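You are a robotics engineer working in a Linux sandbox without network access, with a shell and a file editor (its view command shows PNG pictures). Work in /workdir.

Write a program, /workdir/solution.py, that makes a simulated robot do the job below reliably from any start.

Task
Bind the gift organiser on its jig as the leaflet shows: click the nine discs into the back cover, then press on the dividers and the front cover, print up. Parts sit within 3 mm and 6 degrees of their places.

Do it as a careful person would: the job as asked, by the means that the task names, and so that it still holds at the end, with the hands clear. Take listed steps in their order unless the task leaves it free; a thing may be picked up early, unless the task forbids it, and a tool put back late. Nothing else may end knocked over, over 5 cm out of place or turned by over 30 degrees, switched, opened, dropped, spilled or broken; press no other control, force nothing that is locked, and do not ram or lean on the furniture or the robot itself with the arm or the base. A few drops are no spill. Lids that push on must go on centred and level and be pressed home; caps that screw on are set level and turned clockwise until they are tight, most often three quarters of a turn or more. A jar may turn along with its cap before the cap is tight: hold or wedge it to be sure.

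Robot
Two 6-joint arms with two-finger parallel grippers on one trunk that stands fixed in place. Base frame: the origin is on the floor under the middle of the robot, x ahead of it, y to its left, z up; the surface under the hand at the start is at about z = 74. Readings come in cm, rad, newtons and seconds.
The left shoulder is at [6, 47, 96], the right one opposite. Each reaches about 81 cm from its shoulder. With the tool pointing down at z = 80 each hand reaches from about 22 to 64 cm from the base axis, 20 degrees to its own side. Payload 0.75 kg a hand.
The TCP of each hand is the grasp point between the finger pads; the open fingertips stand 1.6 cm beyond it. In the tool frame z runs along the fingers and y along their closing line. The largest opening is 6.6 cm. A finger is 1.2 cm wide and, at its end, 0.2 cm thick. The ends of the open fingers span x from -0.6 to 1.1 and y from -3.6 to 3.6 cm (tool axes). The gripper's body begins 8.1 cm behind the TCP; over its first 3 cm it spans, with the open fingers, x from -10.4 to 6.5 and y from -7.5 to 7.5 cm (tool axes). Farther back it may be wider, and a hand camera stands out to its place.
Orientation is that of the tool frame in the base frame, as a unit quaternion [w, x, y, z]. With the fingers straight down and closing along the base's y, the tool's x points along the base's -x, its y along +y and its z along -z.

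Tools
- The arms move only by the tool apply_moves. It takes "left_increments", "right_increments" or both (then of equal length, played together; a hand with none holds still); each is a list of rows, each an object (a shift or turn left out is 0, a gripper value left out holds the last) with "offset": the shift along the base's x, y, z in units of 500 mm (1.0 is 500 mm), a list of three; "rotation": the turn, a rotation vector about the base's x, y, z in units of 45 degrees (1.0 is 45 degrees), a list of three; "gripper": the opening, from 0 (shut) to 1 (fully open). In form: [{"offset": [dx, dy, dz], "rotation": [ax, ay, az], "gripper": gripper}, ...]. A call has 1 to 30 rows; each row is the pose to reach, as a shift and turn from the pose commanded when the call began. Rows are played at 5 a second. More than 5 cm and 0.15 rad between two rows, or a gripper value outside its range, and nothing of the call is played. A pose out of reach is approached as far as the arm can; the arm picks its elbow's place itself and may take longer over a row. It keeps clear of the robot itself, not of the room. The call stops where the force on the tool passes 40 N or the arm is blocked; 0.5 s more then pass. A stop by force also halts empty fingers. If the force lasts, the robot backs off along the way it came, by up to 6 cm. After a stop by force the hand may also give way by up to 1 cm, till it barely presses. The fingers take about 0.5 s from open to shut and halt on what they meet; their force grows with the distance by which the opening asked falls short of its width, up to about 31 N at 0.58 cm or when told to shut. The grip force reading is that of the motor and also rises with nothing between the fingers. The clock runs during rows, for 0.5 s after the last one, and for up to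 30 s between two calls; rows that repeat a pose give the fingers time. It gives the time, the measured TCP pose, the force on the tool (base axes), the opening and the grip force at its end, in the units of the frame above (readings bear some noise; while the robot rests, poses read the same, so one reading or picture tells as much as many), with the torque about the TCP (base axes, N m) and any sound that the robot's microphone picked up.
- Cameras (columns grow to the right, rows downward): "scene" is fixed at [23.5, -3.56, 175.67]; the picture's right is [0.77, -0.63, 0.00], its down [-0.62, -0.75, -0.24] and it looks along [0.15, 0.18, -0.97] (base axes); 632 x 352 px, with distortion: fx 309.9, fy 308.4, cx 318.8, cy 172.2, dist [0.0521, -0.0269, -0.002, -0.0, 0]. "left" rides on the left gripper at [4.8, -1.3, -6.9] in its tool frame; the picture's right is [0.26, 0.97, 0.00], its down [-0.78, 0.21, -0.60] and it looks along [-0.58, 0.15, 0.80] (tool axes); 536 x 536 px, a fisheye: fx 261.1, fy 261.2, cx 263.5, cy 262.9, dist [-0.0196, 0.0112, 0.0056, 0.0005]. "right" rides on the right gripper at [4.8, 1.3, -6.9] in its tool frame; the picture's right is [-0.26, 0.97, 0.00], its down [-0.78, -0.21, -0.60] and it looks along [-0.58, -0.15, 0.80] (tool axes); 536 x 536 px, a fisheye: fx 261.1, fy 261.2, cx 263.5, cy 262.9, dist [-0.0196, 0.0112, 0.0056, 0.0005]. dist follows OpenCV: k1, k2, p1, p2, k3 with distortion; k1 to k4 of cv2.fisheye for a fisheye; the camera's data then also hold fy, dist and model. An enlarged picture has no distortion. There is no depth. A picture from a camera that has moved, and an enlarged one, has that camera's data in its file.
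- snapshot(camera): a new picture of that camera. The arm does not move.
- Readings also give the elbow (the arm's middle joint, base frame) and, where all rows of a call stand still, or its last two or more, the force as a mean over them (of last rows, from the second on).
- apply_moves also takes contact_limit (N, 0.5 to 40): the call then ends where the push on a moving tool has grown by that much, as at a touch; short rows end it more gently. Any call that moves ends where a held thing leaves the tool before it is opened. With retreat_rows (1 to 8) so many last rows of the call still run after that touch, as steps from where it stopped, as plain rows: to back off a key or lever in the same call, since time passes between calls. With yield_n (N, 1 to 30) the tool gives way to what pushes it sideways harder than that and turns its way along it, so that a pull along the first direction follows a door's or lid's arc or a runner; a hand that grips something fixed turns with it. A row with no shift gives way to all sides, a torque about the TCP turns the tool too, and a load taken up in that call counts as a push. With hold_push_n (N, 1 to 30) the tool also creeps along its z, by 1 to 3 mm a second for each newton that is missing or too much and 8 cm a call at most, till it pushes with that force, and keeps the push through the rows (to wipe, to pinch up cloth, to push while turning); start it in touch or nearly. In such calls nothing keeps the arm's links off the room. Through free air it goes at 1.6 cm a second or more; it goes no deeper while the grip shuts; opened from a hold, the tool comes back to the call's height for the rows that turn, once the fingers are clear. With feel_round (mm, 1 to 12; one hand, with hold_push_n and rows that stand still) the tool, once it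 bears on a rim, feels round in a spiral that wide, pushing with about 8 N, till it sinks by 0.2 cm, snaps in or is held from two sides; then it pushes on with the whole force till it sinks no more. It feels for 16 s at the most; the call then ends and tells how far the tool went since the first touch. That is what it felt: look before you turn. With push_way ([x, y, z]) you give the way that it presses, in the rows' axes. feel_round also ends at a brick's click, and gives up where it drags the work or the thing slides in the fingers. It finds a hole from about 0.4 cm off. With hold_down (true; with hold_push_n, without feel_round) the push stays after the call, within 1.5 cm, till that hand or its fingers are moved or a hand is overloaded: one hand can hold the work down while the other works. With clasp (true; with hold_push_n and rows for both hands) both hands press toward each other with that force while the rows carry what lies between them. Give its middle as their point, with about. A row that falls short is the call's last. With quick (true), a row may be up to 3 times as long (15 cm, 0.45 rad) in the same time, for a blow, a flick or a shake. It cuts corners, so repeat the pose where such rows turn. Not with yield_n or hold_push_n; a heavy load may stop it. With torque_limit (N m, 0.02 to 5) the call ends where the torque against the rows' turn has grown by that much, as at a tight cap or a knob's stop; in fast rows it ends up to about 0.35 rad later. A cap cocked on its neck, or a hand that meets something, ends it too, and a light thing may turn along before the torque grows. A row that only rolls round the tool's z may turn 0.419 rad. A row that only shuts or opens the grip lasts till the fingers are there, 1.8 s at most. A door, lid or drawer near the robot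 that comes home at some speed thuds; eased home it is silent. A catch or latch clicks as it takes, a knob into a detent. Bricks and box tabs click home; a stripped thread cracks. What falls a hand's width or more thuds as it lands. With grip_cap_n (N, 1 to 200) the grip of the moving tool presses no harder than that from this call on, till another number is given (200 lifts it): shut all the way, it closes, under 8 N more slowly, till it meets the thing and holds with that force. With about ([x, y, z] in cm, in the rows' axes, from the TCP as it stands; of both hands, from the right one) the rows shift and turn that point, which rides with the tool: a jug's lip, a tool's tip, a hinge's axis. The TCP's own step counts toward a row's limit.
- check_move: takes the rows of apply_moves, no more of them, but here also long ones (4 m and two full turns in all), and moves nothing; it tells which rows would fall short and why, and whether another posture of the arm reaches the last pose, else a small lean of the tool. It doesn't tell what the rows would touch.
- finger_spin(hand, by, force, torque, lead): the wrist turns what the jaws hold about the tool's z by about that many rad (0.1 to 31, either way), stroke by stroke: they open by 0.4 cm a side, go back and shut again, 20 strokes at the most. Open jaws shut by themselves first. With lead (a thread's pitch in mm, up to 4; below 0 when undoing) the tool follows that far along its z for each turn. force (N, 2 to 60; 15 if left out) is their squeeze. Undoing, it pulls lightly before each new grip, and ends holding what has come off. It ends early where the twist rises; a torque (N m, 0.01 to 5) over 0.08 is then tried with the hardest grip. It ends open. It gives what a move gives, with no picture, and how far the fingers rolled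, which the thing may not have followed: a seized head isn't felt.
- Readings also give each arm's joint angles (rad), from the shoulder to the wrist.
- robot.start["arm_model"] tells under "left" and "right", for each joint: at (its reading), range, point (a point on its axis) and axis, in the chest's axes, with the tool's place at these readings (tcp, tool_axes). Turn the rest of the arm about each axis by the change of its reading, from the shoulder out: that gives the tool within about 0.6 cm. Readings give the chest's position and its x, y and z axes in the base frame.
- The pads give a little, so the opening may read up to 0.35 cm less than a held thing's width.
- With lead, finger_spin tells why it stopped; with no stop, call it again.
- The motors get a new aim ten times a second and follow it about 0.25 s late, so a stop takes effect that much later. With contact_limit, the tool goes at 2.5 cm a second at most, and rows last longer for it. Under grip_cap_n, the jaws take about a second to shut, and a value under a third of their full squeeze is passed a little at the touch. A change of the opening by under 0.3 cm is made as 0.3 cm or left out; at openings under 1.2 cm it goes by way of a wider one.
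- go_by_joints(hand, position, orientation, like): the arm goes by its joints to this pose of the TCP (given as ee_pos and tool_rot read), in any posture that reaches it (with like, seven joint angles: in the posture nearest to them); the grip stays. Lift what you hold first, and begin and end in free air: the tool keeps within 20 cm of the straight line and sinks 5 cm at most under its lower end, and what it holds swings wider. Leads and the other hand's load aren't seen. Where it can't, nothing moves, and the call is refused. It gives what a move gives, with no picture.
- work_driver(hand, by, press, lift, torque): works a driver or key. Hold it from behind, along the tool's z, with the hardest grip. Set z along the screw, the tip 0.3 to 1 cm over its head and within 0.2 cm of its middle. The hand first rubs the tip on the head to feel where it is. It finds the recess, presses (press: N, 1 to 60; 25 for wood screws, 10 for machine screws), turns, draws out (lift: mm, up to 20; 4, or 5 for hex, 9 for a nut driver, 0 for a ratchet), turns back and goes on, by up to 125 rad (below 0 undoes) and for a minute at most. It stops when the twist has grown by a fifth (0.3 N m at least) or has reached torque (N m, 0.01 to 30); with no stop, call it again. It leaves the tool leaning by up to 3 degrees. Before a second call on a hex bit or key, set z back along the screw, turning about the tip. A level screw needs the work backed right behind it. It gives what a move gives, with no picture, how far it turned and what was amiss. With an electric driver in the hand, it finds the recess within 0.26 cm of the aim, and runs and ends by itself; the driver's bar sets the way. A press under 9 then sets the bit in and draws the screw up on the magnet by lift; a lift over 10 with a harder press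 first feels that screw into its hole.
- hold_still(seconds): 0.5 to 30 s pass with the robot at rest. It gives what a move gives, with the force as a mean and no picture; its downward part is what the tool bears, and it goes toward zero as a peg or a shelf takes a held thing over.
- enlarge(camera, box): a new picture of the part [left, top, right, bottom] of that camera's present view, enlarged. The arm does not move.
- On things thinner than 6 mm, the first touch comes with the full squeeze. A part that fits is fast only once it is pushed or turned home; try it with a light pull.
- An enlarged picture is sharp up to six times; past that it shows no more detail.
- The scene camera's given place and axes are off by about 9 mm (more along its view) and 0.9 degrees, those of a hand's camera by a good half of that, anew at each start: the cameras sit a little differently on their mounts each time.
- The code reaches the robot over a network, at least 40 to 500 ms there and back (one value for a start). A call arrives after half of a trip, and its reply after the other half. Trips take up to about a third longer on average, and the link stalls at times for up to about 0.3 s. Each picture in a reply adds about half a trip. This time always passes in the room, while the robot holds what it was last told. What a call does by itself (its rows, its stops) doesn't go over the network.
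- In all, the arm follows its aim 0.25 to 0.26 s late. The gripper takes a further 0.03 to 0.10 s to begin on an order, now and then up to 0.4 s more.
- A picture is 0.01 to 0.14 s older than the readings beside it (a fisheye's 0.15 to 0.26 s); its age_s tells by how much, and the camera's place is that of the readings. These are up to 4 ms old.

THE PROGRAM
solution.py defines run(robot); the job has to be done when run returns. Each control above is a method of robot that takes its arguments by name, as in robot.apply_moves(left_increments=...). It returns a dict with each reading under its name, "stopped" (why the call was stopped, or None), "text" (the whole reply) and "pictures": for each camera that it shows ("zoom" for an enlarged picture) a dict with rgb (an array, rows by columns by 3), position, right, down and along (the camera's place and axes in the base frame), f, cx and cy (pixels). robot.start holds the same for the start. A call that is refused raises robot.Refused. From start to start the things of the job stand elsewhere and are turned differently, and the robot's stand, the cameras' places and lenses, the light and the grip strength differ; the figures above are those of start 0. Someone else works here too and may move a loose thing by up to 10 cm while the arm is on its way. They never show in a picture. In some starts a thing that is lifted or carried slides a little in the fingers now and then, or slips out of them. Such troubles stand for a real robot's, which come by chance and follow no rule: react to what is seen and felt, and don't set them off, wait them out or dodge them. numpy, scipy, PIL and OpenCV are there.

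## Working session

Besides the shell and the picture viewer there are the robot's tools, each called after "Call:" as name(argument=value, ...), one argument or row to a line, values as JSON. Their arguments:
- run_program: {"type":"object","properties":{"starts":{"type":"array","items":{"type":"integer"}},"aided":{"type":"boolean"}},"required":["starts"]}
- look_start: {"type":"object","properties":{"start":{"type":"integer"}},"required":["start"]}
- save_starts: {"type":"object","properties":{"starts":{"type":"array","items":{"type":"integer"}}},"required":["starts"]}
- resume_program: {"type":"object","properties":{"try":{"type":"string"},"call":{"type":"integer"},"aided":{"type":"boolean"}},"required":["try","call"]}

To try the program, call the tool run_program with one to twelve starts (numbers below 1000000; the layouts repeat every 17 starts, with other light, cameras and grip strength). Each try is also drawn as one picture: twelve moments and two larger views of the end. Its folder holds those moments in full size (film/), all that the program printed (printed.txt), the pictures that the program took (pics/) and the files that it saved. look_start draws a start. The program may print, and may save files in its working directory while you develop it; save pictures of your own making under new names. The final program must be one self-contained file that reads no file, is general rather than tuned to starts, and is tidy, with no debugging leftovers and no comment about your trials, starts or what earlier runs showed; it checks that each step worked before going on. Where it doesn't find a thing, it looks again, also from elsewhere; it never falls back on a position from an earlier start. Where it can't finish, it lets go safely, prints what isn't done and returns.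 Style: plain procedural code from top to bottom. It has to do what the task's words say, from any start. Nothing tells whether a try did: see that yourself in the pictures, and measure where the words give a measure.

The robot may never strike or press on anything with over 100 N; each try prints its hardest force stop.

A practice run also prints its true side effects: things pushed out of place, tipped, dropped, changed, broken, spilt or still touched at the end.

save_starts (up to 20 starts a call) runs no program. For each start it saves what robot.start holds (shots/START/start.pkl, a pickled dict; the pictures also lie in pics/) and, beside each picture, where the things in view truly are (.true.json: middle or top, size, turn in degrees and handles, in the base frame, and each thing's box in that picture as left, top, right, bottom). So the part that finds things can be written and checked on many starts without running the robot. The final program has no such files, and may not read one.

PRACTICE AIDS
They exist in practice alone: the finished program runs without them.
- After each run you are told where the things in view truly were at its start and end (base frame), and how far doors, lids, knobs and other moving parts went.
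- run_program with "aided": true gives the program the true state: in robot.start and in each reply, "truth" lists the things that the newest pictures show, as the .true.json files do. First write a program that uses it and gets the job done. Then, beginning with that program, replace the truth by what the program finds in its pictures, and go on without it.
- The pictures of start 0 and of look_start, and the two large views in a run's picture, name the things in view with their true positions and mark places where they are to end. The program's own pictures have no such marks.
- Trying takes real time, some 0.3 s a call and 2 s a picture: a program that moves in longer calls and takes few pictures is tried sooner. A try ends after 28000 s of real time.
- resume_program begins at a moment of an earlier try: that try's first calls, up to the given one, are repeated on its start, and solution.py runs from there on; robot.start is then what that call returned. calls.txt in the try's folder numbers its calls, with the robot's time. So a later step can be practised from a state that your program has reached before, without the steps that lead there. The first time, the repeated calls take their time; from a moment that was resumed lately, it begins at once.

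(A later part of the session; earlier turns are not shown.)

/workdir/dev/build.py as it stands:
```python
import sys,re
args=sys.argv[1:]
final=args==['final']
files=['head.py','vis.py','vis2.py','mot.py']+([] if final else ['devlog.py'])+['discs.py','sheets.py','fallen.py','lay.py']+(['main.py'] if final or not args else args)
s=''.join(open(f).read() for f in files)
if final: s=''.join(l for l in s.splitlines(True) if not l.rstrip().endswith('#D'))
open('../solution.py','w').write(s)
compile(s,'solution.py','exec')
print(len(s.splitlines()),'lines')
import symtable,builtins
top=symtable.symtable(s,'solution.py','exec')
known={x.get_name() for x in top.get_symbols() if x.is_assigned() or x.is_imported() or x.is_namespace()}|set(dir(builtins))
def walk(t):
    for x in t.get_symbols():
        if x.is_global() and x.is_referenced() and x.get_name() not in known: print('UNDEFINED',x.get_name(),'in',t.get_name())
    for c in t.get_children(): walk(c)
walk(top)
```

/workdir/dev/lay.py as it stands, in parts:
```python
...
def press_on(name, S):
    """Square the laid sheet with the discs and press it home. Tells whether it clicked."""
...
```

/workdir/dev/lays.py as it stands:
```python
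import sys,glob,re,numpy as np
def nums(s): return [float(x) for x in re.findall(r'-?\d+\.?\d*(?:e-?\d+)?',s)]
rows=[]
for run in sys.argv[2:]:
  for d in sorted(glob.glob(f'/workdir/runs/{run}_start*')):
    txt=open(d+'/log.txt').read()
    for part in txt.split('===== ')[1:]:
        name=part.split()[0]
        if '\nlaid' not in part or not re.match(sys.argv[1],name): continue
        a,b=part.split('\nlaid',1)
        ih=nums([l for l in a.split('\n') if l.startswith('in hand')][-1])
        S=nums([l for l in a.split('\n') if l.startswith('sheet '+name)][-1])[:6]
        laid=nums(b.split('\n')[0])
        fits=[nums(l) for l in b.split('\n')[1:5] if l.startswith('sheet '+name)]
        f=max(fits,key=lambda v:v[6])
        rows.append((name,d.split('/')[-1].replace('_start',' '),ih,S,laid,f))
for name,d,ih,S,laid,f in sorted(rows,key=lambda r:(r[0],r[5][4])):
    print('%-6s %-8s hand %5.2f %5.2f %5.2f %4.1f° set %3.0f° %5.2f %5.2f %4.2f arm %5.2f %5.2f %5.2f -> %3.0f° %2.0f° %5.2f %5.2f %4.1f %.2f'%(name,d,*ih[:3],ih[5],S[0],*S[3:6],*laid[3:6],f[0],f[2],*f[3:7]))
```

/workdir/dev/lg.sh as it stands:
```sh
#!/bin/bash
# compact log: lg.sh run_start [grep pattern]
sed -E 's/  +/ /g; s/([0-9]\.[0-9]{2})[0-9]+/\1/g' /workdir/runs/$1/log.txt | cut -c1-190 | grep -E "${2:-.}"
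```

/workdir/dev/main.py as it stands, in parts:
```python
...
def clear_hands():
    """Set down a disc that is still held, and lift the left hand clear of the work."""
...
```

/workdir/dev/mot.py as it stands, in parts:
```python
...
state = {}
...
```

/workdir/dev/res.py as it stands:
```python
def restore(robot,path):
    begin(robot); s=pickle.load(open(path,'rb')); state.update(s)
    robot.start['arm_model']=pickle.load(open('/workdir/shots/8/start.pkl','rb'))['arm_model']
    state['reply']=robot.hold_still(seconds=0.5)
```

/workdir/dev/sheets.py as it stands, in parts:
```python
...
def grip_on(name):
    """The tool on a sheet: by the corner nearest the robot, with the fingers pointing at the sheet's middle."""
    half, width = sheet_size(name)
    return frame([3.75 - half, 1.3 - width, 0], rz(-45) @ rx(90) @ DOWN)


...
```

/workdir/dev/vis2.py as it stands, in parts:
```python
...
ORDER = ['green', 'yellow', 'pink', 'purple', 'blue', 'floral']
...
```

```bash
cd /workdir/dev; python3 lays.py 'green|yellow|pink' 049 048 | awk '{printf "%s:%s>%s,%s,%s  ", substr($1,1,1),$6,$19,$20,$22} NR%8==0{print ""}'; echo; python3 strokes.py 1 042 | paste - - | grep -E "blue|floral" | sed -E 's/_start/ /; s/\t +/ /' | cut -c1-80
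```

```text
g:-0.28>-17°,-2°,-0.83  g:0.15>-17°,-1°,-0.77  g:-0.55>-15°,-2°,-0.73  g:0.02>-15°,-2°,-0.71  g:0.63>-16°,-2°,-0.71  g:-0.05>-13°,-2°,-0.70  g:-0.09>-17°,-1°,-0.68  g:-0.33>-14°,-2°,-0.68  
g:0.02>-14°,-2°,-0.67  g:-0.49>-11°,-2°,-0.65  g:-0.32>1°,-2°,-0.63  g:-0.57>1°,-1°,-0.43  g:-0.12>6°,-4°,-0.36  g:0.12>-12°,-1°,-0.36  g:-0.64>-9°,-0°,-0.34  g:-0.55>-8°,-1°,-0.33  
p:-0.27>-16°,-3°,-0.74  p:-0.40>-16°,-4°,-0.67  p:-0.38>-13°,-4°,-0.53  p:-0.49>-0°,-0°,-0.50  p:-0.06>-0°,-0°,-0.46  p:0.00>3°,-2°,-0.45  p:-0.61>3°,-2°,-0.43  p:-0.07>3°,-3°,-0.41  
p:-0.12>0°,-0°,-0.40  p:-0.32>-10°,-1°,-0.37  p:-0.20>-10°,-1°,-0.31  p:-0.22>-11°,-1°,-0.27  p:0.24>-12°,-1°,-0.26  p:0.27>-13°,-1°,-0.24  p:-0.12>-14°,-1°,-0.21  y:-0.34>-17°,0°,-0.83  
y:-0.42>-17°,-0°,-0.72  y:-0.42>-0°,-0°,-0.52  y:-0.04>-0°,0°,-0.51  y:-0.43>-0°,-0°,-0.49  y:-0.63>-0°,0°,-0.48  y:-0.03>-0°,0°,-0.47  y:-0.46>-0°,0°,-0.46  y:-0.43>-0°,-0°,-0.45  
y:0.11>0°,-0°,-0.43  y:-0.33>-0°,-0°,-0.43  y:-0.28>-7°,-1°,-0.33  y:-0.12>-13°,-1°,-0.32  y:-0.46>-12°,-1°,-0.32  y:0.09>-14°,-1°,-0.29  
042 187 blue 1 -0° 0.0 -0.5 1.0
042 187 floral 1 -0° 0.0 -0.5 1.2
042 188 blue 1 -0° -0.0 -0.4 1.0
042 188 floral 1 0° -0.0 -0.5 1.2
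042 190 blue 1 1° 0.0 -0.5 1.0
042 190 floral 1 -0° -0.1 -0.4 1.2
042 191 blue 1 0° -0.0 -0.5 1.0
042 191 floral 1 0° -0.0 -0.5 1.2
042 193 blue 1 -0° -0.0 -0.5 1.0
042 193 floral 1 0° -0.1 -0.5 1.2
042 194 blue 1 0° 0.0 -0.5 1.0
042 194 floral 1 -0° -0.0 -0.4 1.2
042 195 blue 1 1° -0.0 -0.5 1.0
042 195 floral 1 0° 0.0 -0.5 1.2
042 197 blue 1 -0° 0.0 -0.5 1.0
042 197 floral 1 -0° 0.0 -0.5 1.2
042 198 blue 1 0° -0.0 -0.4 1.0
042 198 floral 1 0° -0.0 -0.4 1.2
```

```bash
cd /workdir/dev; f(){ sed -n '/^def set_on_discs/,/^def withdraw/p' $1; }; diff <(f ../runs/042_start187/solution.py) <(f lay.py); for s in 187 188 190 191 193 194 195 197 198; do ./lg.sh 042_start$s | sed -n '/===== blue/,/===== floral/p' | grep -B4 -A2 '^laid' | grep -E '^(sheet|laid)' | cut -d']' -f1 | paste - - - ; done
```

```text
2,7c2
<     """Carry the held sheet to the jig, and lower its spine between the discs. Returns its pose, or None."""
<     grip = grip_on(name)
<     hover = as_read('right', for_right(inclined(7)) @ grip)
<     go('right', frame([hover[0, 3], state['jig'][1, 3] - 22, tool('right')[2, 3] - 1], hover[:3, :3]), rest=0)
<     if holds_sheet():
<         go('right', hover, rest=2)
---
>     """Lower the held sheet's spine between the discs. Returns its pose, or None."""
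31c26,27
<     grip, start = grip_on(name), tool('right')
---
>     grip = grip_on(name)
>     start = tool('right') @ inv(state['grip']) @ grip
51a48,49
>     if not np.allclose(state['grip'], grip):
>         go('right', start, pace=0.6)
sheet blue [-58.15 0.27 -0.25 0.03 -0.53 1.37	laid [-0.42 -0.03 0.22 -0.29 0.16 -0.15	sheet blue [ 0.01 0.26 -0.47 0.02 -0.44 1.06
sheet blue [-57.44 0.25 0.3 -0.07 -0.32 0.79	laid [ 0.11 -0.05 0.32 0.3 0.05 0.01	sheet blue [-12.1 1.24 -0.7 0.03 -0.09 1.34
sheet blue [-57.67 0.13 0.05 -0.01 -0.34 0.79	laid [-0.31 0.54 0.21 -0.05 -0.01 0.05	sheet blue [ 0.02 -0.16 0.79 -0.01 -0.46 1.06
sheet blue [-58.15 -0.39 0.07 0.04 -0.52 1.14	laid [-0.18 -0.04 0.35 -0.08 0.08 -0.05	sheet blue [ 1.07 0.24 0.24 0.01 -0.33 1.46
sheet blue [-58.45 0.13 0.13 -0.05 -0.57 1.07	laid [-0.5 0.3 0.05 -0.12 0.27 -0.14	sheet blue [ 0.93 -0.47 0.01 -0.01 -0.3 1.49
sheet blue [-58.05 0.31 0.01 0.02 -0.49 1.15	laid [-0.4 -0.07 0.33 -0.14 0.33 -0.26	sheet blue [-12.93 1.21 -0.71 0.08 0.04 1.49
sheet blue [-58.27 -0.12 -0.02 -0.03 -0.5 1.41	laid [-0.52 0.35 0.4 0.06 0.09 -0.23	sheet blue [ 0.94 0.16 0.42 -0.01 -0.23 1.51
sheet blue [-58.15 -0.46 0.23 -0.02 -0.47 1.11	laid [-0.57 0.46 0.26 0.02 0.17 -0.18	sheet blue [ 1.11 0.04 -0.02 0.02 -0.25 1.52
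sheet blue [-57.66 -0.22 0.05 -0.06 -0.36 0.61	laid [-0.27 0.88 -0.29 0.47 0.11 -0.14	sheet blue [-11.74 1.41 -0.66 0.01 -0.02 1.44
```

```bash
cd /workdir/dev; for d in ../runs/0{28,32,42,48,49}_start*; do n=$(grep -c '=== DISC' $d/log.txt); [ $n -ne 9 ] && echo $d $n $(grep '=== DISC' $d/log.txt | awk '{printf $3" "}'); done; python3 - <<'E'
import glob,re,numpy as np
def nums(s): return [float(x) for x in re.findall(r'-?\d+\.?\d*(?:e-?\d+)?',s)]
A=[]
for run in ('028','032','042','048','049'):
  for d in sorted(glob.glob(f'/workdir/runs/{run}_start*')):
    for k,part in enumerate(open(d+'/log.txt').read().split('=== DISC')[1:]):
        h=[nums(l) for l in part.split('\n') if l.startswith('held')]
        if h:
            h=np.array(h); A.append((d.split('/')[-1],k,len(h),h[-1],np.ptp(h[:,3:6],axis=0)))
print(len(A))
for a in A:
    if np.abs(a[3][3:6]).max()>0.6 or a[4].max()>0.3 or a[2]>5: print(a[0],a[1],a[2],a[3].round(2),a[4].round(2))
E
./lg.sh 028_start10 | sed -n '/=== DISC 8/,$p' | cut -c1-150 | head -40
```

```text
../runs/028_start4 0
459
028_start11 2 6 [ 0.    0.   -0.02  0.04 -0.09 -0.06  0.92] [0.01 0.06 0.09]
028_start11 4 6 [ 0.   -0.   -0.02  0.02 -0.   -0.28  0.95] [0.02 0.04 0.07]
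028_start20 5 6 [ 0.   -0.01 -0.02  0.02 -0.06 -0.03  0.86] [0.01 0.04 0.06]
028_start6 4 6 [-0.   -0.01 -0.02  0.01  0.01 -0.2   0.71] [0.01 0.01 0.03]
032_start181 3 6 [-0.    0.   -0.03  0.03  0.   -0.09  1.  ] [0.02 0.05 0.07]
042_start187 7 4 [ 0.   -0.01 -0.01  0.    0.02 -0.45  0.95] [0.02 0.03 0.42]
042_start190 0 6 [ 0.    0.   -0.02  0.02 -0.09 -0.24  0.89] [0.01 0.04 0.07]
049_start202 6 6 [ 0.   -0.01 -0.02  0.02 -0.12 -0.2   0.89] [0.01 0.03 0.04]
=== DISC 8 343.8
 346.4 l [ 1.99 21.8 -0.95] 9 g2.2 p [49.31 43.8 83.44] F [14.2, -1.2, -1.9] w 2.26 0.0 
holder [ 1.8 -0.09 -5.39 41.66 39.93 75.4 ] 0.67 0.66 0.96
 348.9 l [-0.61 0.6 -3.71] 6 p [49.16 44.41 81.38] F [4.8, -0.8, 5.0] w 2.26 0.1 
 350.6 l [-0.06 -0.16 -1.58] 4 p [49.08 44.43 79.8 ] F [2.7, 1.0, 5.6] w 2.26 0.1 
holder [ 1.74 -0.02 -5.45 41.63 39.77 75.34] 0.50 0.56 0.91
 352.5 l [-0.01 -0.27 0.01] 3 p [49.01 44.19 79.69] F [1.0, 0.5, 4.5] w 2.26 0.1 
 354.1 l [ 0.11 -0.03 -1.16] 4 p [48.79 44.06 78.37] F [-6.4, 0.8, 3.4] w 2.26 0.1 
 355.8 l [ 0.1 0.01 -0.64] 4 p [49.26 44.08 77.89] F [3.8, 0.7, 5.0] w 2.26 0.0 
 357.2 l [-0.22 0.07 -0.01] 3 p [49.15 44.06 77.8 ] F [1.3, 0.1, 2.7] w 2.26 0.0 
grasp [-0.28 0.17 0.48 -0.06 0.07 0.04]
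 358.7 l [0. 0. 0.] 2 g0.0 p [49.11 44.06 77.79] F [-0.5, -0.7, 3.7] w 0.55 31.1 
 360.5 l [0.83 0.04 4.17] 5 p [49.02 44.13 80.07] F [-2.2, -1.2, -9.3] w 0.55 31.1 
 361.7 l [0.06 0.05 3.76] 2 p [49.33 44.2 83.89] F [-1.3, -0.7, -8.3] w 0.55 31.0 
 364.4 l [ -0.3 -21.83 -1.41] 9 p [49.23 22.81 83.9 ] F [-14.6, 8.9, -0.7] w 0.55 31.1 
 366.2 l [ 0.26 -0.54 -1.35] 5 p [49.42 22.42 82.44] F [-12.4, 8.4, 3.2] w 0.55 31.1 
 367.8 l [-0.28 0.08 -1.06] 4 p [49.48 22.12 81.89] F [0.5, 0.2, 4.7] w 0.55 30.7 
jig [ 0.57 0.01 -0.69 39.27 22.68 76.56] 0.31 76
jig [ 1.06 0.29 -0.71 39.28 22.69 76.62] 0.33 79
 370.6 l [ 0.63 -0.38 6.97] 4 p [49.67 21.91 86.43] F [-2.6, 1.0, -8.9] w 0.55 31.7 
 372.6 l [-10.64 -2.4 2.84] 6 p [39.35 19.35 90.39] F [12.7, -9.4, -0.4] w 0.55 30.9 
jig [-1.04 0.23 0.06 39.16 22.55 76.68] 0.81 204
 => [39.22 22.79 76.74] skew [ 2.73 1.19 -0.45]
 375.4 l [10.16 3.25 -7.44] 6 p [49.25 22.6 83.89] F [-14.2, 7.8, 1.4] w 0.55 30.9 
 377.0 l [-0.1 0.17 -1.42] 4 p [49.51 22.55 82.98] F [1.5, -0.6, 5.1] w 0.55 30.8 
 378.4 l [-0.14 0.09 -1.14] 3 p [49.45 22.62 81.8 ] F [3.2, -1.8, 4.3] w 0.55 30.8 
jig [ 0.71 -0.54 0.02 39.33 22.64 76.47] 0.39 94
 => [39.28 22.58 76.56] skew [ 2.01 1.72 -0.5 ]
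held [-0. -0.01 -0.03 0.04 -0.11 0.21] 0.75
hover [0.04 0.07 3.04]
 380.8 l [-0.03 -0.04 -1.45] 5 p [49.55 22.64 80.37] F [4.4, -2.8, 3.5] w 0.55 30.3 
 382.3 l [-0.2 -0.07 -0. ] 3 p [49.33 22.54 80.28] F [1.8, -0.9, 3.8] w 0.55 31.2 
 383.7 l [ 0.15 -0.01 0. ] 3 p [49.31 22.56 80.24] F [-2.0, 0.7, 2.6] w 0.55 30.7 
 385.2 l [ 0.08 -0.01 0. ] 3 p [49.41 22.52 80.19] F [4.6, -1.9, 3.3] w 0.55 31.2 
jig [ 1.16 0. -0.03 39.25 22.57 76.55] 0.32 75
jig [ 1.19 0.04 -0.03 39.26 22.56 76.56] 0.31 73
 387.9 l [ 0.6 -0.37 6.88] 4 p [49.46 22.53 84.77] F [-1.8, 2.1, -8.6] w 0.55 31.1 
 390.0 l [-10.4 -2.84 4.52] 6 p [39.6 19.43 90.22] F [12.8, -9.5, -2.3] w 0.55 30.9 
jig [-0.76 0.5 -0.06 39.11 22.64 76.71] 0.81 204
 => [39.22 22.82 76.75] skew [ 2.77 1.23 -0.42]
```

```bash
cd /workdir/dev; cat > e33.py <<'E'
def resume_at(robot,run,name):
    k=9+ORDER.index(name)
    restore(robot,'/workdir/runs/%s/state%d.pkl'%(run,k))
    state['grip']=grip_on(name); state['drawn']=0
def run(robot):
    name='green'
    resume_at(robot,'049_start200',name)
    print(press_on(name,None))
    clear_hands()
E
python3 build.py main.py res.py e33.py
```

```text
1627 lines
```

Call:
resume_program(
  try="049_start200",
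  call=305,
  aided=true,
)

```text
start 200: the program ran to its end; ended at 490 s after 39 calls; force stops 0; side effects: none; picture: runs/052_start200/film.png
truly, at the start (base frame, cm): gold binding disc middle [34.2, 42.8, 76.3], turned -75.0 degrees; gold binding disc middle [35.5, 37.8, 76.3], turned -75.0 degrees; gold binding disc middle [36.9, 32.7, 76.3], turned -75.0 degrees; gold binding disc middle [40.9, 44.6, 76.3], turned -75.0 degrees; gold binding disc middle [42.3, 39.6, 76.3], turned -75.0 degrees; gold binding disc middle [43.6, 34.6, 76.3], turned -75.0 degrees; gold binding disc middle [47.7, 46.4, 76.3], turned -75.0 degrees; gold binding disc middle [49.0, 41.4, 76.3], turned -75.0 degrees; gold binding disc middle [50.4, 36.4, 76.3], turned -75.0 degrees; green budget divider middle [39.3, -15.5, 84.7], turned 82.0 degrees; yellow gifts divider middle [40.5, -6.6, 84.7], turned 82.0 degrees; pink cards divider middle [38.9, -18.5, 84.7], turned 82.0 degrees; purple party divider middle [40.1, -9.6, 84.7], turned 82.0 degrees; blue menu divider middle [39.7, -12.5, 84.7], turned 82.0 degrees; floral front cover middle [38.4, -21.5, 84.7], turned -98.0 degrees; red check back cover middle [39.4, 12.8, 76.7], turned -90.0 degrees
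truly, at the end (base frame, cm): gold binding disc middle [44.5, 22.8, 77.2], turned -91.0 degrees; gold binding disc middle [36.8, 22.8, 77.2], turned -91.0 degrees; gold binding disc middle [29.2, 22.8, 77.2], turned -91.0 degrees; gold binding disc middle [47.0, 22.8, 77.2], turned -91.0 degrees; gold binding disc middle [39.4, 22.8, 77.2], turned -91.0 degrees; gold binding disc middle [31.8, 22.8, 77.2], turned -91.0 degrees; gold binding disc middle [49.5, 22.9, 77.2], turned -90.0 degrees; gold binding disc middle [41.9, 22.8, 77.2], turned -90.0 degrees; gold binding disc middle [34.3, 22.8, 77.2], turned -91.0 degrees; green budget divider middle [39.4, 12.8, 76.8], turned -90.0 degrees; yellow gifts divider middle [40.5, -6.6, 84.7], turned 82.0 degrees; pink cards divider middle [38.9, -18.5, 84.7], turned 82.0 degrees; purple party divider middle [40.1, -9.6, 84.7], turned 82.0 degrees; blue menu divider middle [39.7, -12.5, 84.7], turned 82.0 degrees; floral front cover middle [38.4, -21.5, 84.7], turned 82.0 degrees; red check back cover middle [39.4, 12.8, 76.7], turned -90.0 degrees
True
```

```bash
cd /workdir/dev; ./lg.sh 052_start200 '^(sheet|flat|way| T)' | cut -c1-80
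```

```text
sheet green [ 1.64 0.58 -4.46 -0.08 -0.79 1.07] 0.72 [ 1.64 0.58 -4.46 -0.08 -0.
sheet green [ 5.81 0.41 -4.53 -0.03 -0.35 2.09] 0.97 [ 5.78 0.71 1.47 -0.11 0.75
way back
 T green budget divider [38.8, 12.3, 77.0] -94.0 1 [76.7, 77.2]
sheet green [ 0.25 0.63 -3.55 -0.04 -1. 0.35] 0.94 [ 0.25 0.63 -3.55 -0.04 -0.55
way forth
 T green budget divider [39.4, 12.9, 77.0] -90.0 0 [76.9, 77.0]
sheet green [ 0.54 0.52 -0.19 -0.01 -0.38 0.48] 0.96 [ 0.54 0.52 -0.19 -0.01 0.0
flat [-0.08 0. -0.1 -0.02 -0.49 0.23]
way press
 T green budget divider [39.4, 12.8, 76.8] -90.0 0 [76.8, 76.9]
```

```bash
cd /workdir/dev; python3 build.py
```

```text
1614 lines
```

Call:
run_program(
  starts=[212,213,214,215,216,217,218,219,220,221,222,223],
)

```text
start 212: the program ran to its end; ended at 732 s after 529 calls; force stops 0; side effects: none; picture: runs/053_start212/film.png
truly, at the start (base frame, cm): gold binding disc middle [31.9, 38.4, 76.3], turned -85.0 degrees; gold binding disc middle [32.3, 33.2, 76.3], turned -85.0 degrees; gold binding disc middle [32.7, 28.0, 76.3], turned -85.0 degrees; gold binding disc middle [38.8, 39.0, 76.3], turned -85.0 degrees; gold binding disc middle [39.3, 33.8, 76.3], turned -85.0 degrees; gold binding disc middle [39.7, 28.6, 76.3], turned -85.0 degrees; gold binding disc middle [45.8, 39.5, 76.3], turned -85.0 degrees; gold binding disc middle [46.2, 34.4, 76.3], turned -85.0 degrees; gold binding disc middle [46.7, 29.2, 76.3], turned -85.0 degrees; green budget divider middle [39.4, -19.9, 84.7], turned 90.0 degrees; yellow gifts divider middle [39.4, -10.9, 84.7], turned 90.0 degrees; pink cards divider middle [39.4, -22.9, 84.7], turned 90.0 degrees; purple party divider middle [39.4, -13.9, 84.7],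 turned 90.0 degrees; blue menu divider middle [39.4, -16.9, 84.7], turned 90.0 degrees; floral front cover middle [39.4, -26.0, 84.7], turned -90.0 degrees; red check back cover middle [39.4, 7.8, 76.7], turned -90.0 degrees
truly, at the end (base frame, cm): gold binding disc middle [44.5, 17.9, 77.2], turned -91.0 degrees; gold binding disc middle [36.9, 17.9, 77.2], turned -90.0 degrees; gold binding disc middle [29.3, 17.9, 77.2], turned -91.0 degrees; gold binding disc middle [47.1, 17.9, 77.2], turned -91.0 degrees; gold binding disc middle [39.4, 17.9, 77.2], turned -90.0 degrees; gold binding disc middle [31.8, 17.9, 77.2], turned -90.0 degrees; gold binding disc middle [49.6, 17.8, 77.2], turned -90.0 degrees; gold binding disc middle [42.0, 17.9, 77.2], turned -90.0 degrees; gold binding disc middle [34.4, 17.9, 77.2], turned -91.0 degrees; green budget divider middle [39.4, 7.9, 76.8], turned -90.0 degrees; yellow gifts divider middle [39.4, 7.9, 77.0], turned -90.0 degrees; pink cards divider middle [39.3, 7.9, 77.2], turned -91.0 degrees; purple party divider middle [39.4, 7.9, 77.4], turned -90.0 degrees; blue menu divider middle [39.4, 7.9, 77.5], turned -90.0 degrees; floral front cover middle [39.4, 7.9, 77.7], turned -90.0 degrees; red check back cover middle [39.4, 7.9, 76.7], turned -90.0 degrees
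Done: nine discs, five dividers and the front cover clicked home.

start 213: the program ran to its end; ended at 741 s after 532 calls; force stops 0; side effects: none; picture: runs/053_start213/film.png
truly, at the start (base frame, cm): gold binding disc middle [30.6, 36.5, 76.3], turned -77.0 degrees; gold binding disc middle [31.7, 31.5, 76.3], turned -77.0 degrees; gold binding disc middle [32.9, 26.4, 76.3], turned -77.0 degrees; gold binding disc middle [37.5, 38.1, 76.3], turned -77.0 degrees; gold binding disc middle [38.6, 33.0, 76.3], turned -77.0 degrees; gold binding disc middle [39.7, 27.9, 76.3], turned -77.0 degrees; gold binding disc middle [44.3, 39.6, 76.3], turned -77.0 degrees; gold binding disc middle [45.4, 34.5, 76.3], turned -77.0 degrees; gold binding disc middle [46.5, 29.4, 76.3], turned -77.0 degrees; green budget divider middle [38.5, -19.8, 84.7], turned 92.0 degrees; yellow gifts divider middle [38.2, -10.8, 84.7], turned 92.0 degrees; pink cards divider middle [38.7, -22.8, 84.7], turned 92.0 degrees; purple party divider middle [38.3, -13.8, 84.7], turned 92.0 degrees; blue menu divider middle [38.4, -16.8, 84.7], turned 92.0 degrees; floral front cover middle [38.8, -25.9, 84.7], turned -88.0 degrees; red check back cover middle [39.4, 7.8, 76.7], turned -90.0 degrees
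truly, at the end (base frame, cm): gold binding disc middle [44.5, 17.9, 77.2], turned -89.0 degrees; gold binding disc middle [36.9, 17.9, 77.2], turned -89.0 degrees; gold binding disc middle [29.3, 17.9, 77.2], turned -90.0 degrees; gold binding disc middle [47.0, 17.9, 77.2], turned -89.0 degrees; gold binding disc middle [39.4, 17.9, 77.2], turned -89.0 degrees; gold binding disc middle [31.8, 17.9, 77.2], turned -88.0 degrees; gold binding disc middle [49.6, 17.9, 77.2], turned -89.0 degrees; gold binding disc middle [42.0, 17.9, 77.2], turned -89.0 degrees; gold binding disc middle [34.3, 17.9, 77.2], turned -88.0 degrees; green budget divider middle [39.5, 7.9, 76.8], turned -90.0 degrees; yellow gifts divider middle [39.4, 7.9, 77.0], turned -90.0 degrees; pink cards divider middle [39.4, 7.9, 77.2], turned -90.0 degrees; purple party divider middle [39.4, 7.9, 77.4], turned -90.0 degrees; blue menu divider middle [39.5, 7.9, 77.5], turned -89.0 degrees; floral front cover middle [39.4, 7.9, 77.7], turned -90.0 degrees; red check back cover middle [39.5, 7.9, 76.7], turned -90.0 degrees
Done: nine discs, five dividers and the front cover clicked home.

start 214: the program ran to its end; ended at 883 s after 635 calls; force stops 0; side effects: none; picture: runs/053_start214/film.png
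truly, at the start (base frame, cm): gold binding disc middle [35.5, 45.4, 76.3], turned -95.0 degrees; gold binding disc middle [35.0, 40.2, 76.3], turned -95.0 degrees; gold binding disc middle [34.6, 35.1, 76.3], turned -95.0 degrees; gold binding disc middle [42.5, 44.8, 76.3], turned -95.0 degrees; gold binding disc middle [42.0, 39.6, 76.3], turned -95.0 degrees; gold binding disc middle [41.5, 34.4, 76.3], turned -95.0 degrees; gold binding disc middle [49.4, 44.1, 76.3], turned -95.0 degrees; gold binding disc middle [49.0, 39.0, 76.3], turned -95.0 degrees; gold binding disc middle [48.5, 33.8, 76.3], turned -95.0 degrees; green budget divider middle [39.1, -15.6, 84.7], turned 89.0 degrees; yellow gifts divider middle [39.2, -6.6, 84.7], turned 89.0 degrees; pink cards divider middle [39.1, -18.6, 84.7], turned 89.0 degrees; purple party divider middle [39.2, -9.6, 84.7], turned 89.0 degrees; blue menu divider middle [39.2, -12.6, 84.7], turned 89.0 degrees; floral front cover middle [39.0, -21.7, 84.7], turned -91.0 degrees; red check back cover middle [39.4, 12.8, 76.7], turned -90.0 degrees
truly, at the end (base frame, cm): gold binding disc middle [44.6, 23.0, 77.2], turned -90.0 degrees; gold binding disc middle [37.0, 23.0, 77.2], turned -90.0 degrees; gold binding disc middle [29.3, 23.1, 77.2], turned -90.0 degrees; gold binding disc middle [47.1, 23.0, 77.2], turned -91.0 degrees; gold binding disc middle [39.5, 23.0, 77.2], turned -90.0 degrees; gold binding disc middle [31.9, 23.0, 77.2], turned -90.0 degrees; gold binding disc middle [49.7, 23.0, 77.2], turned -91.0 degrees; gold binding disc middle [42.0, 23.0, 77.2], turned -90.0 degrees; gold binding disc middle [34.4, 23.0, 77.2], turned -89.0 degrees; green budget divider middle [39.4, 13.0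, 76.8], turned -91.0 degrees; yellow gifts divider middle [39.4, 13.0, 77.0], turned -91.0 degrees; pink cards divider middle [39.4, 13.0, 77.2], turned -91.0 degrees; purple party divider middle [39.5, 13.0, 77.4], turned -90.0 degrees; blue menu divider middle [39.5, 13.0, 77.5], turned -90.0 degrees; floral front cover middle [39.4, 13.0, 77.8], turned -90.0 degrees; red check back cover middle [39.5, 13.0, 76.7], turned -90.0 degrees
Done: nine discs, five dividers and the front cover clicked home.

start 215: the program ran to its end; ended at 858 s after 522 calls; force stops 0; side effects: none; picture: runs/053_start215/film.png
truly, at the start (base frame, cm): gold binding disc middle [32.8, 38.4, 76.3], turned -89.0 degrees; gold binding disc middle [32.9, 33.2, 76.3], turned -89.0 degrees; gold binding disc middle [33.1, 28.0, 76.3], turned -89.0 degrees; gold binding disc middle [39.8, 38.6, 76.3], turned -89.0 degrees; gold binding disc middle [39.9, 33.4, 76.3], turned -89.0 degrees; gold binding disc middle [40.1, 28.2, 76.3], turned -89.0 degrees; gold binding disc middle [46.8, 38.8, 76.3], turned -89.0 degrees; gold binding disc middle [46.9, 33.6, 76.3], turned -89.0 degrees; gold binding disc middle [47.1, 28.4, 76.3], turned -89.0 degrees; green budget divider middle [39.7, -19.4, 84.7], turned 97.0 degrees; yellow gifts divider middle [38.6, -10.5, 84.7], turned 97.0 degrees; pink cards divider middle [40.1, -22.4, 84.7], turned 97.0 degrees; purple party divider middle [39.0, -13.5, 84.7], turned 97.0 degrees; blue menu divider middle [39.4, -16.5, 84.7], turned 97.0 degrees; floral front cover middle [40.5, -25.5, 84.7], turned -83.0 degrees; red check back cover middle [39.4, 7.8, 76.7], turned -90.0 degrees
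truly, at the end (base frame, cm): gold binding disc middle [44.5, 17.8, 77.2], turned -91.0 degrees; gold binding disc middle [36.9, 17.8, 77.2], turned -90.0 degrees; gold binding disc middle [29.2, 17.8, 77.2], turned -90.0 degrees; gold binding disc middle [47.0, 17.8, 77.2], turned -90.0 degrees; gold binding disc middle [39.4, 17.8, 77.2], turned -90.0 degrees; gold binding disc middle [31.8, 17.8, 77.2], turned -90.0 degrees; gold binding disc middle [49.6, 17.8, 77.2], turned -90.0 degrees; gold binding disc middle [41.9, 17.8, 77.2], turned -90.0 degrees; gold binding disc middle [34.3, 17.8, 77.2], turned -89.0 degrees; green budget divider middle [39.4, 7.8, 76.8], turned -90.0 degrees; yellow gifts divider middle [39.4, 7.8, 77.0], turned -90.0 degrees; pink cards divider middle [39.4, 7.8, 77.2], turned -90.0 degrees; purple party divider middle [39.4, 7.8, 77.4], turned -90.0 degrees; blue menu divider middle [39.4, 7.8, 77.5], turned -90.0 degrees; floral front cover middle [39.4, 7.8, 77.7], turned -90.0 degrees; red check back cover middle [39.4, 7.8, 76.7], turned -90.0 degrees
Done: nine discs, five dividers and the front cover clicked home.

start 216: the program ran to its end; ended at 768 s after 564 calls; force stops 0; side effects: none; picture: runs/053_start216/film.png
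truly, at the start (base frame, cm): gold binding disc middle [33.4, 39.4, 76.3], turned -100.0 degrees; gold binding disc middle [32.5, 34.3, 76.3], turned -100.0 degrees; gold binding disc middle [31.6, 29.2, 76.3], turned -100.0 degrees; gold binding disc middle [40.3, 38.2, 76.3], turned -100.0 degrees; gold binding disc middle [39.4, 33.1, 76.3], turned -100.0 degrees; gold binding disc middle [38.4, 27.9, 76.3], turned -100.0 degrees; gold binding disc middle [47.2, 36.9, 76.3], turned -100.0 degrees; gold binding disc middle [46.3, 31.8, 76.3], turned -100.0 degrees; gold binding disc middle [45.3, 26.7, 76.3], turned -100.0 degrees; green budget divider middle [39.1, -20.8, 84.7], turned 102.0 degrees; yellow gifts divider middle [37.3, -12.0, 84.7], turned 102.0 degrees; pink cards divider middle [39.8, -23.8, 84.7], turned 102.0 degrees; purple party divider middle [37.9, -15.0, 84.7], turned 102.0 degrees; blue menu divider middle [38.5, -17.9, 84.7], turned 102.0 degrees; floral front cover middle [40.4, -26.8, 84.7], turned -78.0 degrees; red check back cover middle [39.4, 7.8, 76.7], turned -90.0 degrees
truly, at the end (base frame, cm): gold binding disc middle [44.5, 17.9, 77.2], turned -90.0 degrees; gold binding disc middle [36.8, 17.8, 77.2], turned -90.0 degrees; gold binding disc middle [29.2, 17.8, 77.2], turned -91.0 degrees; gold binding disc middle [47.0, 17.9, 77.2], turned -90.0 degrees; gold binding disc middle [39.4, 17.9, 77.2], turned -90.0 degrees; gold binding disc middle [31.8, 17.8, 77.2], turned -89.0 degrees; gold binding disc middle [49.5, 17.9, 77.2], turned -90.0 degrees; gold binding disc middle [41.9, 17.9, 77.2], turned -90.0 degrees; gold binding disc middle [34.3, 17.8, 77.2], turned -90.0 degrees; green budget divider middle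 [39.3, 7.9, 76.8], turned -90.0 degrees; yellow gifts divider middle [39.3, 7.9, 77.0], turned -90.0 degrees; pink cards divider middle [39.4, 7.9, 77.2], turned -90.0 degrees; purple party divider middle [39.4, 7.9, 77.4], turned -90.0 degrees; blue menu divider middle [39.4, 7.9, 77.5], turned -90.0 degrees; floral front cover middle [39.4, 7.9, 77.7], turned -90.0 degrees; red check back cover middle [39.4, 7.9, 76.7], turned -90.0 degrees
Done: nine discs, five dividers and the front cover clicked home.

start 217: the program ran to its end; ended at 776 s after 563 calls; force stops 0; side effects: none; picture: runs/053_start217/film.png
truly, at the start (base frame, cm): gold binding disc middle [34.2, 42.8, 76.3], turned -75.0 degrees; gold binding disc middle [35.5, 37.8, 76.3], turned -75.0 degrees; gold binding disc middle [36.9, 32.7, 76.3], turned -75.0 degrees; gold binding disc middle [40.9, 44.6, 76.3], turned -75.0 degrees; gold binding disc middle [42.3, 39.6, 76.3], turned -75.0 degrees; gold binding disc middle [43.6, 34.6, 76.3], turned -75.0 degrees; gold binding disc middle [47.7, 46.4, 76.3], turned -75.0 degrees; gold binding disc middle [49.0, 41.4, 76.3], turned -75.0 degrees; gold binding disc middle [50.4, 36.4, 76.3], turned -75.0 degrees; green budget divider middle [39.3, -15.5, 84.7], turned 82.0 degrees; yellow gifts divider middle [40.5, -6.6, 84.7], turned 82.0 degrees; pink cards divider middle [38.9, -18.5, 84.7], turned 82.0 degrees; purple party divider middle [40.1, -9.6, 84.7], turned 82.0 degrees; blue menu divider middle [39.7, -12.5, 84.7], turned 82.0 degrees; floral front cover middle [38.4, -21.5, 84.7], turned -98.0 degrees; disc holder middle [42.3, 39.6, 74.8], turned -75.0 degrees
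truly, at the end (base frame, cm): gold binding disc middle [44.5, 22.9, 77.2], turned -90.0 degrees; gold binding disc middle [36.9, 22.8, 77.2], turned -90.0 degrees; gold binding disc middle [29.2, 22.8, 77.2], turned -90.0 degrees; gold binding disc middle [47.0, 22.9, 77.2], turned -90.0 degrees; gold binding disc middle [39.4, 22.8, 77.2], turned -90.0 degrees; gold binding disc middle [31.8, 22.8, 77.2], turned -90.0 degrees; gold binding disc middle [49.6, 22.9, 77.2], turned -90.0 degrees; gold binding disc middle [41.9, 22.8, 77.2], turned -90.0 degrees; gold binding disc middle [34.3, 22.8, 77.2], turned -90.0 degrees; green budget divider middle [39.4, 12.8, 76.8], turned -90.0 degrees; yellow gifts divider middle [39.4, 12.8, 77.0], turned -90.0 degrees; pink cards divider middle [39.5, 12.8, 77.2], turned -89.0 degrees; purple party divider middle [39.4, 12.8, 77.4], turned -90.0 degrees; blue menu divider middle [39.4, 12.8, 77.5], turned -90.0 degrees; floral front cover middle [39.4, 12.8, 77.7], turned -90.0 degrees; red check back cover middle [39.4, 12.8, 76.7], turned -90.0 degrees
Done: nine discs, five dividers and the front cover clicked home.

start 218: the program ran to its end; ended at 785 s after 561 calls; force stops 0; side effects: none; picture: runs/053_start218/film.png
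truly, at the start (base frame, cm): gold binding disc middle [39.7, 42.7, 76.3], turned -94.0 degrees; gold binding disc middle [39.3, 37.5, 76.3], turned -94.0 degrees; gold binding disc middle [38.9, 32.4, 76.3], turned -94.0 degrees; gold binding disc middle [46.6, 42.2, 76.3], turned -94.0 degrees; gold binding disc middle [46.2, 37.0, 76.3], turned -94.0 degrees; gold binding disc middle [45.9, 31.8, 76.3], turned -94.0 degrees; gold binding disc middle [53.6, 41.7, 76.3], turned -94.0 degrees; gold binding disc middle [53.2, 36.5, 76.3], turned -94.0 degrees; gold binding disc middle [52.8, 31.3, 76.3], turned -94.0 degrees; green budget divider middle [43.9, -15.4, 84.7], turned 85.0 degrees; yellow gifts divider middle [44.7, -6.4, 84.7], turned 85.0 degrees; pink cards divider middle [43.7, -18.4, 84.7], turned 85.0 degrees; purple party divider middle [44.4, -9.4, 84.7], turned 85.0 degrees; blue menu divider middle [44.2, -12.4, 84.7], turned 85.0 degrees; floral front cover middle [43.5, -21.5, 84.7], turned -95.0 degrees; sheet sorter middle [44.1, -14.0, 77.1], turned -95.0 degrees
truly, at the end (base frame, cm): gold binding disc middle [49.5, 22.8, 77.2], turned -91.0 degrees; gold binding disc middle [41.9, 22.8, 77.2], turned -91.0 degrees; gold binding disc middle [34.2, 22.8, 77.2], turned -90.0 degrees; gold binding disc middle [52.0, 22.8, 77.2], turned -90.0 degrees; gold binding disc middle [44.4, 22.8, 77.2], turned -90.0 degrees; gold binding disc middle [36.8, 22.8, 77.2], turned -89.0 degrees; gold binding disc middle [54.6, 22.9, 77.2], turned -90.0 degrees; gold binding disc middle [46.9, 22.8, 77.2], turned -90.0 degrees; gold binding disc middle [39.3, 22.8, 77.2], turned -90.0 degrees; green budget divider middle [44.4, 12.8, 76.8],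 turned -90.0 degrees; yellow gifts divider middle [44.4, 12.8, 77.0], turned -90.0 degrees; pink cards divider middle [44.4, 12.8, 77.2], turned -90.0 degrees; purple party divider middle [44.4, 12.8, 77.4], turned -90.0 degrees; blue menu divider middle [44.4, 12.8, 77.5], turned -90.0 degrees; floral front cover middle [44.4, 12.8, 77.7], turned -90.0 degrees; red check back cover middle [44.4, 12.8, 76.7], turned -90.0 degrees
Done: nine discs, five dividers and the front cover clicked home.

start 219: the program ran to its end; ended at 904 s after 572 calls; force stops 0; side effects: none; picture: runs/053_start219/film.png
truly, at the start (base frame, cm): gold binding disc middle [34.6, 39.6, 76.3], turned -91.0 degrees; gold binding disc middle [34.5, 34.4, 76.3], turned -91.0 degrees; gold binding disc middle [34.5, 29.2, 76.3], turned -91.0 degrees; gold binding disc middle [41.6, 39.6, 76.3], turned -91.0 degrees; gold binding disc middle [41.5, 34.4, 76.3], turned -91.0 degrees; gold binding disc middle [41.5, 29.2, 76.3], turned -91.0 degrees; gold binding disc middle [48.6, 39.5, 76.3], turned -91.0 degrees; gold binding disc middle [48.5, 34.3, 76.3], turned -91.0 degrees; gold binding disc middle [48.5, 29.1, 76.3], turned -91.0 degrees; green budget divider middle [41.4, -20.8, 84.7], turned 87.0 degrees; yellow gifts divider middle [41.8, -11.8, 84.7], turned 87.0 degrees; pink cards divider middle [41.3, -23.8, 84.7], turned 87.0 degrees; purple party divider middle [41.7, -14.8, 84.7], turned 87.0 degrees; blue menu divider middle [41.5, -17.8, 84.7], turned 87.0 degrees; floral front cover middle [41.1, -26.9, 84.7], turned -93.0 degrees; red check back cover middle [39.4, 7.8, 76.7], turned -90.0 degrees
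truly, at the end (base frame, cm): gold binding disc middle [44.5, 17.8, 77.2], turned -90.0 degrees; gold binding disc middle [36.9, 17.8, 77.2], turned -90.0 degrees; gold binding disc middle [29.3, 17.8, 77.2], turned -89.0 degrees; gold binding disc middle [47.0, 17.8, 77.2], turned -90.0 degrees; gold binding disc middle [39.4, 17.8, 77.2], turned -88.0 degrees; gold binding disc middle [31.8, 17.8, 77.2], turned -90.0 degrees; gold binding disc middle [49.6, 17.8, 77.2], turned -90.0 degrees; gold binding disc middle [42.0, 17.8, 77.2], turned -90.0 degrees; gold binding disc middle [34.3, 17.8, 77.2], turned -90.0 degrees; green budget divider middle [39.4, 7.8, 76.8], turned -90.0 degrees; yellow gifts divider middle [39.4, 7.8, 77.0], turned -90.0 degrees; pink cards divider middle [39.4, 7.8, 77.2], turned -90.0 degrees; purple party divider middle [39.4, 7.8, 77.4], turned -90.0 degrees; blue menu divider middle [39.5, 7.8, 77.5], turned -89.0 degrees; floral front cover middle [39.4, 7.8, 77.7], turned -90.0 degrees; red check back cover middle [39.4, 7.8, 76.7], turned -90.0 degrees
Done: nine discs, five dividers and the front cover clicked home.

start 220: the program ran to its end; ended at 930 s after 581 calls; force stops 0; side effects: none; picture: runs/053_start220/film.png
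truly, at the start (base frame, cm): gold binding disc middle [34.9, 39.5, 76.3], turned -92.0 degrees; gold binding disc middle [34.7, 34.3, 76.3], turned -92.0 degrees; gold binding disc middle [34.5, 29.1, 76.3], turned -92.0 degrees; gold binding disc middle [41.9, 39.2, 76.3], turned -92.0 degrees; gold binding disc middle [41.7, 34.0, 76.3], turned -92.0 degrees; gold binding disc middle [41.5, 28.8, 76.3], turned -92.0 degrees; gold binding disc middle [48.9, 38.9, 76.3], turned -92.0 degrees; gold binding disc middle [48.7, 33.7, 76.3], turned -92.0 degrees; gold binding disc middle [48.4, 28.5, 76.3], turned -92.0 degrees; green budget divider middle [39.2, -20.1, 84.7], turned 92.0 degrees; yellow gifts divider middle [38.9, -11.1, 84.7], turned 92.0 degrees; pink cards divider middle [39.4, -23.1, 84.7], turned 92.0 degrees; purple party divider middle [39.0, -14.1, 84.7], turned 92.0 degrees; blue menu divider middle [39.1, -17.1, 84.7], turned 92.0 degrees; floral front cover middle [39.5, -26.2, 84.7], turned -88.0 degrees; red check back cover middle [39.4, 7.8, 76.7], turned -90.0 degrees
truly, at the end (base frame, cm): gold binding disc middle [44.4, 17.9, 77.2], turned -90.0 degrees; gold binding disc middle [36.8, 17.8, 77.2], turned -90.0 degrees; gold binding disc middle [29.2, 17.8, 77.2], turned -91.0 degrees; gold binding disc middle [47.0, 17.9, 77.2], turned -90.0 degrees; gold binding disc middle [39.4, 17.8, 77.2], turned -89.0 degrees; gold binding disc middle [31.7, 17.8, 77.2], turned -90.0 degrees; gold binding disc middle [49.5, 17.9, 77.2], turned -90.0 degrees; gold binding disc middle [41.9, 17.8, 77.2], turned -89.0 degrees; gold binding disc middle [34.3, 17.8, 77.2], turned -90.0 degrees; green budget divider middle [39.4, 7.8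, 76.8], turned -90.0 degrees; yellow gifts divider middle [39.4, 7.8, 77.0], turned -90.0 degrees; pink cards divider middle [39.4, 7.8, 77.2], turned -90.0 degrees; purple party divider middle [39.5, 7.8, 77.3], turned -89.0 degrees; blue menu divider middle [39.5, 7.8, 77.5], turned -89.0 degrees; floral front cover middle [39.4, 7.8, 77.7], turned -90.0 degrees; red check back cover middle [39.4, 7.8, 76.7], turned -90.0 degrees
Done: nine discs, five dividers and the front cover clicked home.

start 221: the program ran to its end; ended at 940 s after 589 calls; force stops 0; side effects: none; picture: runs/053_start221/film.png
truly, at the start (base frame, cm): gold binding disc middle [38.1, 44.1, 76.3], turned -86.0 degrees; gold binding disc middle [38.5, 38.9, 76.3], turned -86.0 degrees; gold binding disc middle [38.8, 33.7, 76.3], turned -86.0 degrees; gold binding disc middle [45.1, 44.6, 76.3], turned -86.0 degrees; gold binding disc middle [45.4, 39.4, 76.3], turned -86.0 degrees; gold binding disc middle [45.8, 34.2, 76.3], turned -86.0 degrees; gold binding disc middle [52.1, 45.1, 76.3], turned -86.0 degrees; gold binding disc middle [52.4, 39.9, 76.3], turned -86.0 degrees; gold binding disc middle [52.8, 34.7, 76.3], turned -86.0 degrees; green budget divider middle [43.6, -14.5, 84.7], turned 97.0 degrees; yellow gifts divider middle [42.5, -5.6, 84.7], turned 97.0 degrees; pink cards divider middle [44.0, -17.5, 84.7], turned 97.0 degrees; purple party divider middle [42.9, -8.6, 84.7], turned 97.0 degrees; blue menu divider middle [43.3, -11.5, 84.7], turned 97.0 degrees; floral front cover middle [44.4, -20.6, 84.7], turned -83.0 degrees; disc holder middle [45.4, 39.4, 74.8], turned -86.0 degrees
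truly, at the end (base frame, cm): gold binding disc middle [49.5, 22.8, 77.2], turned -90.0 degrees; gold binding disc middle [41.9, 22.8, 77.2], turned -90.0 degrees; gold binding disc middle [34.2, 22.8, 77.2], turned -90.0 degrees; gold binding disc middle [52.0, 22.8, 77.2], turned -90.0 degrees; gold binding disc middle [44.4, 22.8, 77.2], turned -90.0 degrees; gold binding disc middle [36.8, 22.8, 77.2], turned -89.0 degrees; gold binding disc middle [54.6, 22.8, 77.2], turned -90.0 degrees; gold binding disc middle [46.9, 22.8, 77.2], turned -89.0 degrees; gold binding disc middle [39.3, 22.8, 77.2], turned -90.0 degrees; green budget divider middle [44.4, 12.8, 76.8], turned -90.0 degrees; yellow gifts divider middle [44.4, 12.8, 77.0], turned -90.0 degrees; pink cards divider middle [44.4, 12.8, 77.2], turned -90.0 degrees; purple party divider middle [44.4, 12.8, 77.4], turned -90.0 degrees; blue menu divider middle [44.4, 12.8, 77.5], turned -90.0 degrees; floral front cover middle [44.4, 12.8, 77.7], turned -90.0 degrees; red check back cover middle [44.4, 12.8, 76.7], turned -90.0 degrees
Done: nine discs, five dividers and the front cover clicked home.

start 222: the program ran to its end; ended at 854 s after 597 calls; force stops 0; side effects: none; picture: runs/053_start222/film.png
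truly, at the start (base frame, cm): gold binding disc middle [38.1, 42.9, 76.3], turned -88.0 degrees; gold binding disc middle [38.3, 37.7, 76.3], turned -88.0 degrees; gold binding disc middle [38.5, 32.5, 76.3], turned -88.0 degrees; gold binding disc middle [45.1, 43.1, 76.3], turned -88.0 degrees; gold binding disc middle [45.3, 37.9, 76.3], turned -88.0 degrees; gold binding disc middle [45.5, 32.7, 76.3], turned -88.0 degrees; gold binding disc middle [52.1, 43.4, 76.3], turned -88.0 degrees; gold binding disc middle [52.3, 38.2, 76.3], turned -88.0 degrees; gold binding disc middle [52.5, 33.0, 76.3], turned -88.0 degrees; green budget divider middle [42.8, -15.2, 84.7], turned 83.0 degrees; yellow gifts divider middle [43.9, -6.3, 84.7], turned 83.0 degrees; pink cards divider middle [42.4, -18.2, 84.7], turned 83.0 degrees; purple party divider middle [43.5, -9.2, 84.7], turned 83.0 degrees; blue menu divider middle [43.1, -12.2, 84.7], turned 83.0 degrees; floral front cover middle [42.0, -21.2, 84.7], turned -97.0 degrees; disc holder middle [45.3, 37.9, 74.8], turned -88.0 degrees
truly, at the end (base frame, cm): gold binding disc middle [49.5, 22.8, 77.2], turned -91.0 degrees; gold binding disc middle [41.9, 22.8, 77.2], turned -91.0 degrees; gold binding disc middle [34.3, 22.8, 77.2], turned -90.0 degrees; gold binding disc middle [52.0, 22.8, 77.2], turned -90.0 degrees; gold binding disc middle [44.4, 22.8, 77.2], turned -91.0 degrees; gold binding disc middle [36.8, 22.8, 77.2], turned -90.0 degrees; gold binding disc middle [54.6, 22.8, 77.2], turned -91.0 degrees; gold binding disc middle [47.0, 22.8, 77.2], turned -90.0 degrees; gold binding disc middle [39.3, 22.8, 77.2], turned -90.0 degrees; green budget divider middle [44.4, 12.8, 76.8], turned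 -90.0 degrees; yellow gifts divider middle [44.4, 12.8, 77.0], turned -90.0 degrees; pink cards divider middle [44.4, 12.8, 77.2], turned -90.0 degrees; purple party divider middle [44.4, 12.8, 77.4], turned -90.0 degrees; blue menu divider middle [44.5, 12.8, 77.5], turned -89.0 degrees; floral front cover middle [44.4, 12.8, 77.7], turned -90.0 degrees; red check back cover middle [44.4, 12.8, 76.7], turned -90.0 degrees
Done: nine discs, five dividers and the front cover clicked home.

start 223: the program ran to its end; ended at 778 s after 528 calls; force stops 0; side effects: none; picture: runs/053_start223/film.png
truly, at the start (base frame, cm): gold binding disc middle [33.1, 38.0, 76.3], turned -98.0 degrees; gold binding disc middle [32.4, 32.9, 76.3], turned -98.0 degrees; gold binding disc middle [31.7, 27.7, 76.3], turned -98.0 degrees; gold binding disc middle [40.0, 37.1, 76.3], turned -98.0 degrees; gold binding disc middle [39.3, 32.0, 76.3], turned -98.0 degrees; gold binding disc middle [38.7, 26.8, 76.3], turned -98.0 degrees; gold binding disc middle [47.0, 36.2, 76.3], turned -98.0 degrees; gold binding disc middle [46.3, 31.0, 76.3], turned -98.0 degrees; gold binding disc middle [45.6, 25.9, 76.3], turned -98.0 degrees; green budget divider middle [39.1, -19.7, 84.7], turned 81.0 degrees; yellow gifts divider middle [40.5, -10.8, 84.7], turned 81.0 degrees; pink cards divider middle [38.7, -22.7, 84.7], turned 81.0 degrees; purple party divider middle [40.0, -13.8, 84.7], turned 81.0 degrees; blue menu divider middle [39.6, -16.8, 84.7], turned 81.0 degrees; floral front cover middle [38.2, -25.7, 84.7], turned -99.0 degrees; red check back cover middle [39.4, 7.8, 76.7], turned -90.0 degrees
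truly, at the end (base frame, cm): gold binding disc middle [44.5, 17.9, 77.2], turned -91.0 degrees; gold binding disc middle [36.9, 17.9, 77.2], turned -91.0 degrees; gold binding disc middle [29.3, 17.9, 77.2], turned -91.0 degrees; gold binding disc middle [47.0, 17.9, 77.2], turned -91.0 degrees; gold binding disc middle [39.4, 17.9, 77.2], turned -92.0 degrees; gold binding disc middle [31.8, 17.9, 77.2], turned -91.0 degrees; gold binding disc middle [49.6, 17.9, 77.2], turned -90.0 degrees; gold binding disc middle [42.0, 17.9, 77.2], turned -91.0 degrees; gold binding disc middle [34.3, 17.9, 77.2], turned -90.0 degrees; green budget divider middle [39.4, 7.9, 76.8], turned -90.0 degrees; yellow gifts divider middle [39.4, 7.9, 77.0], turned -90.0 degrees; pink cards divider middle [39.5, 7.9, 77.2], turned -90.0 degrees; purple party divider middle [39.4, 7.9, 77.4], turned -90.0 degrees; blue menu divider middle [39.4, 7.9, 77.5], turned -90.0 degrees; floral front cover middle [39.4, 7.9, 77.7], turned -90.0 degrees; red check back cover middle [39.4, 7.9, 76.7], turned -90.0 degrees
Done: nine discs, five dividers and the front cover clicked home.
```

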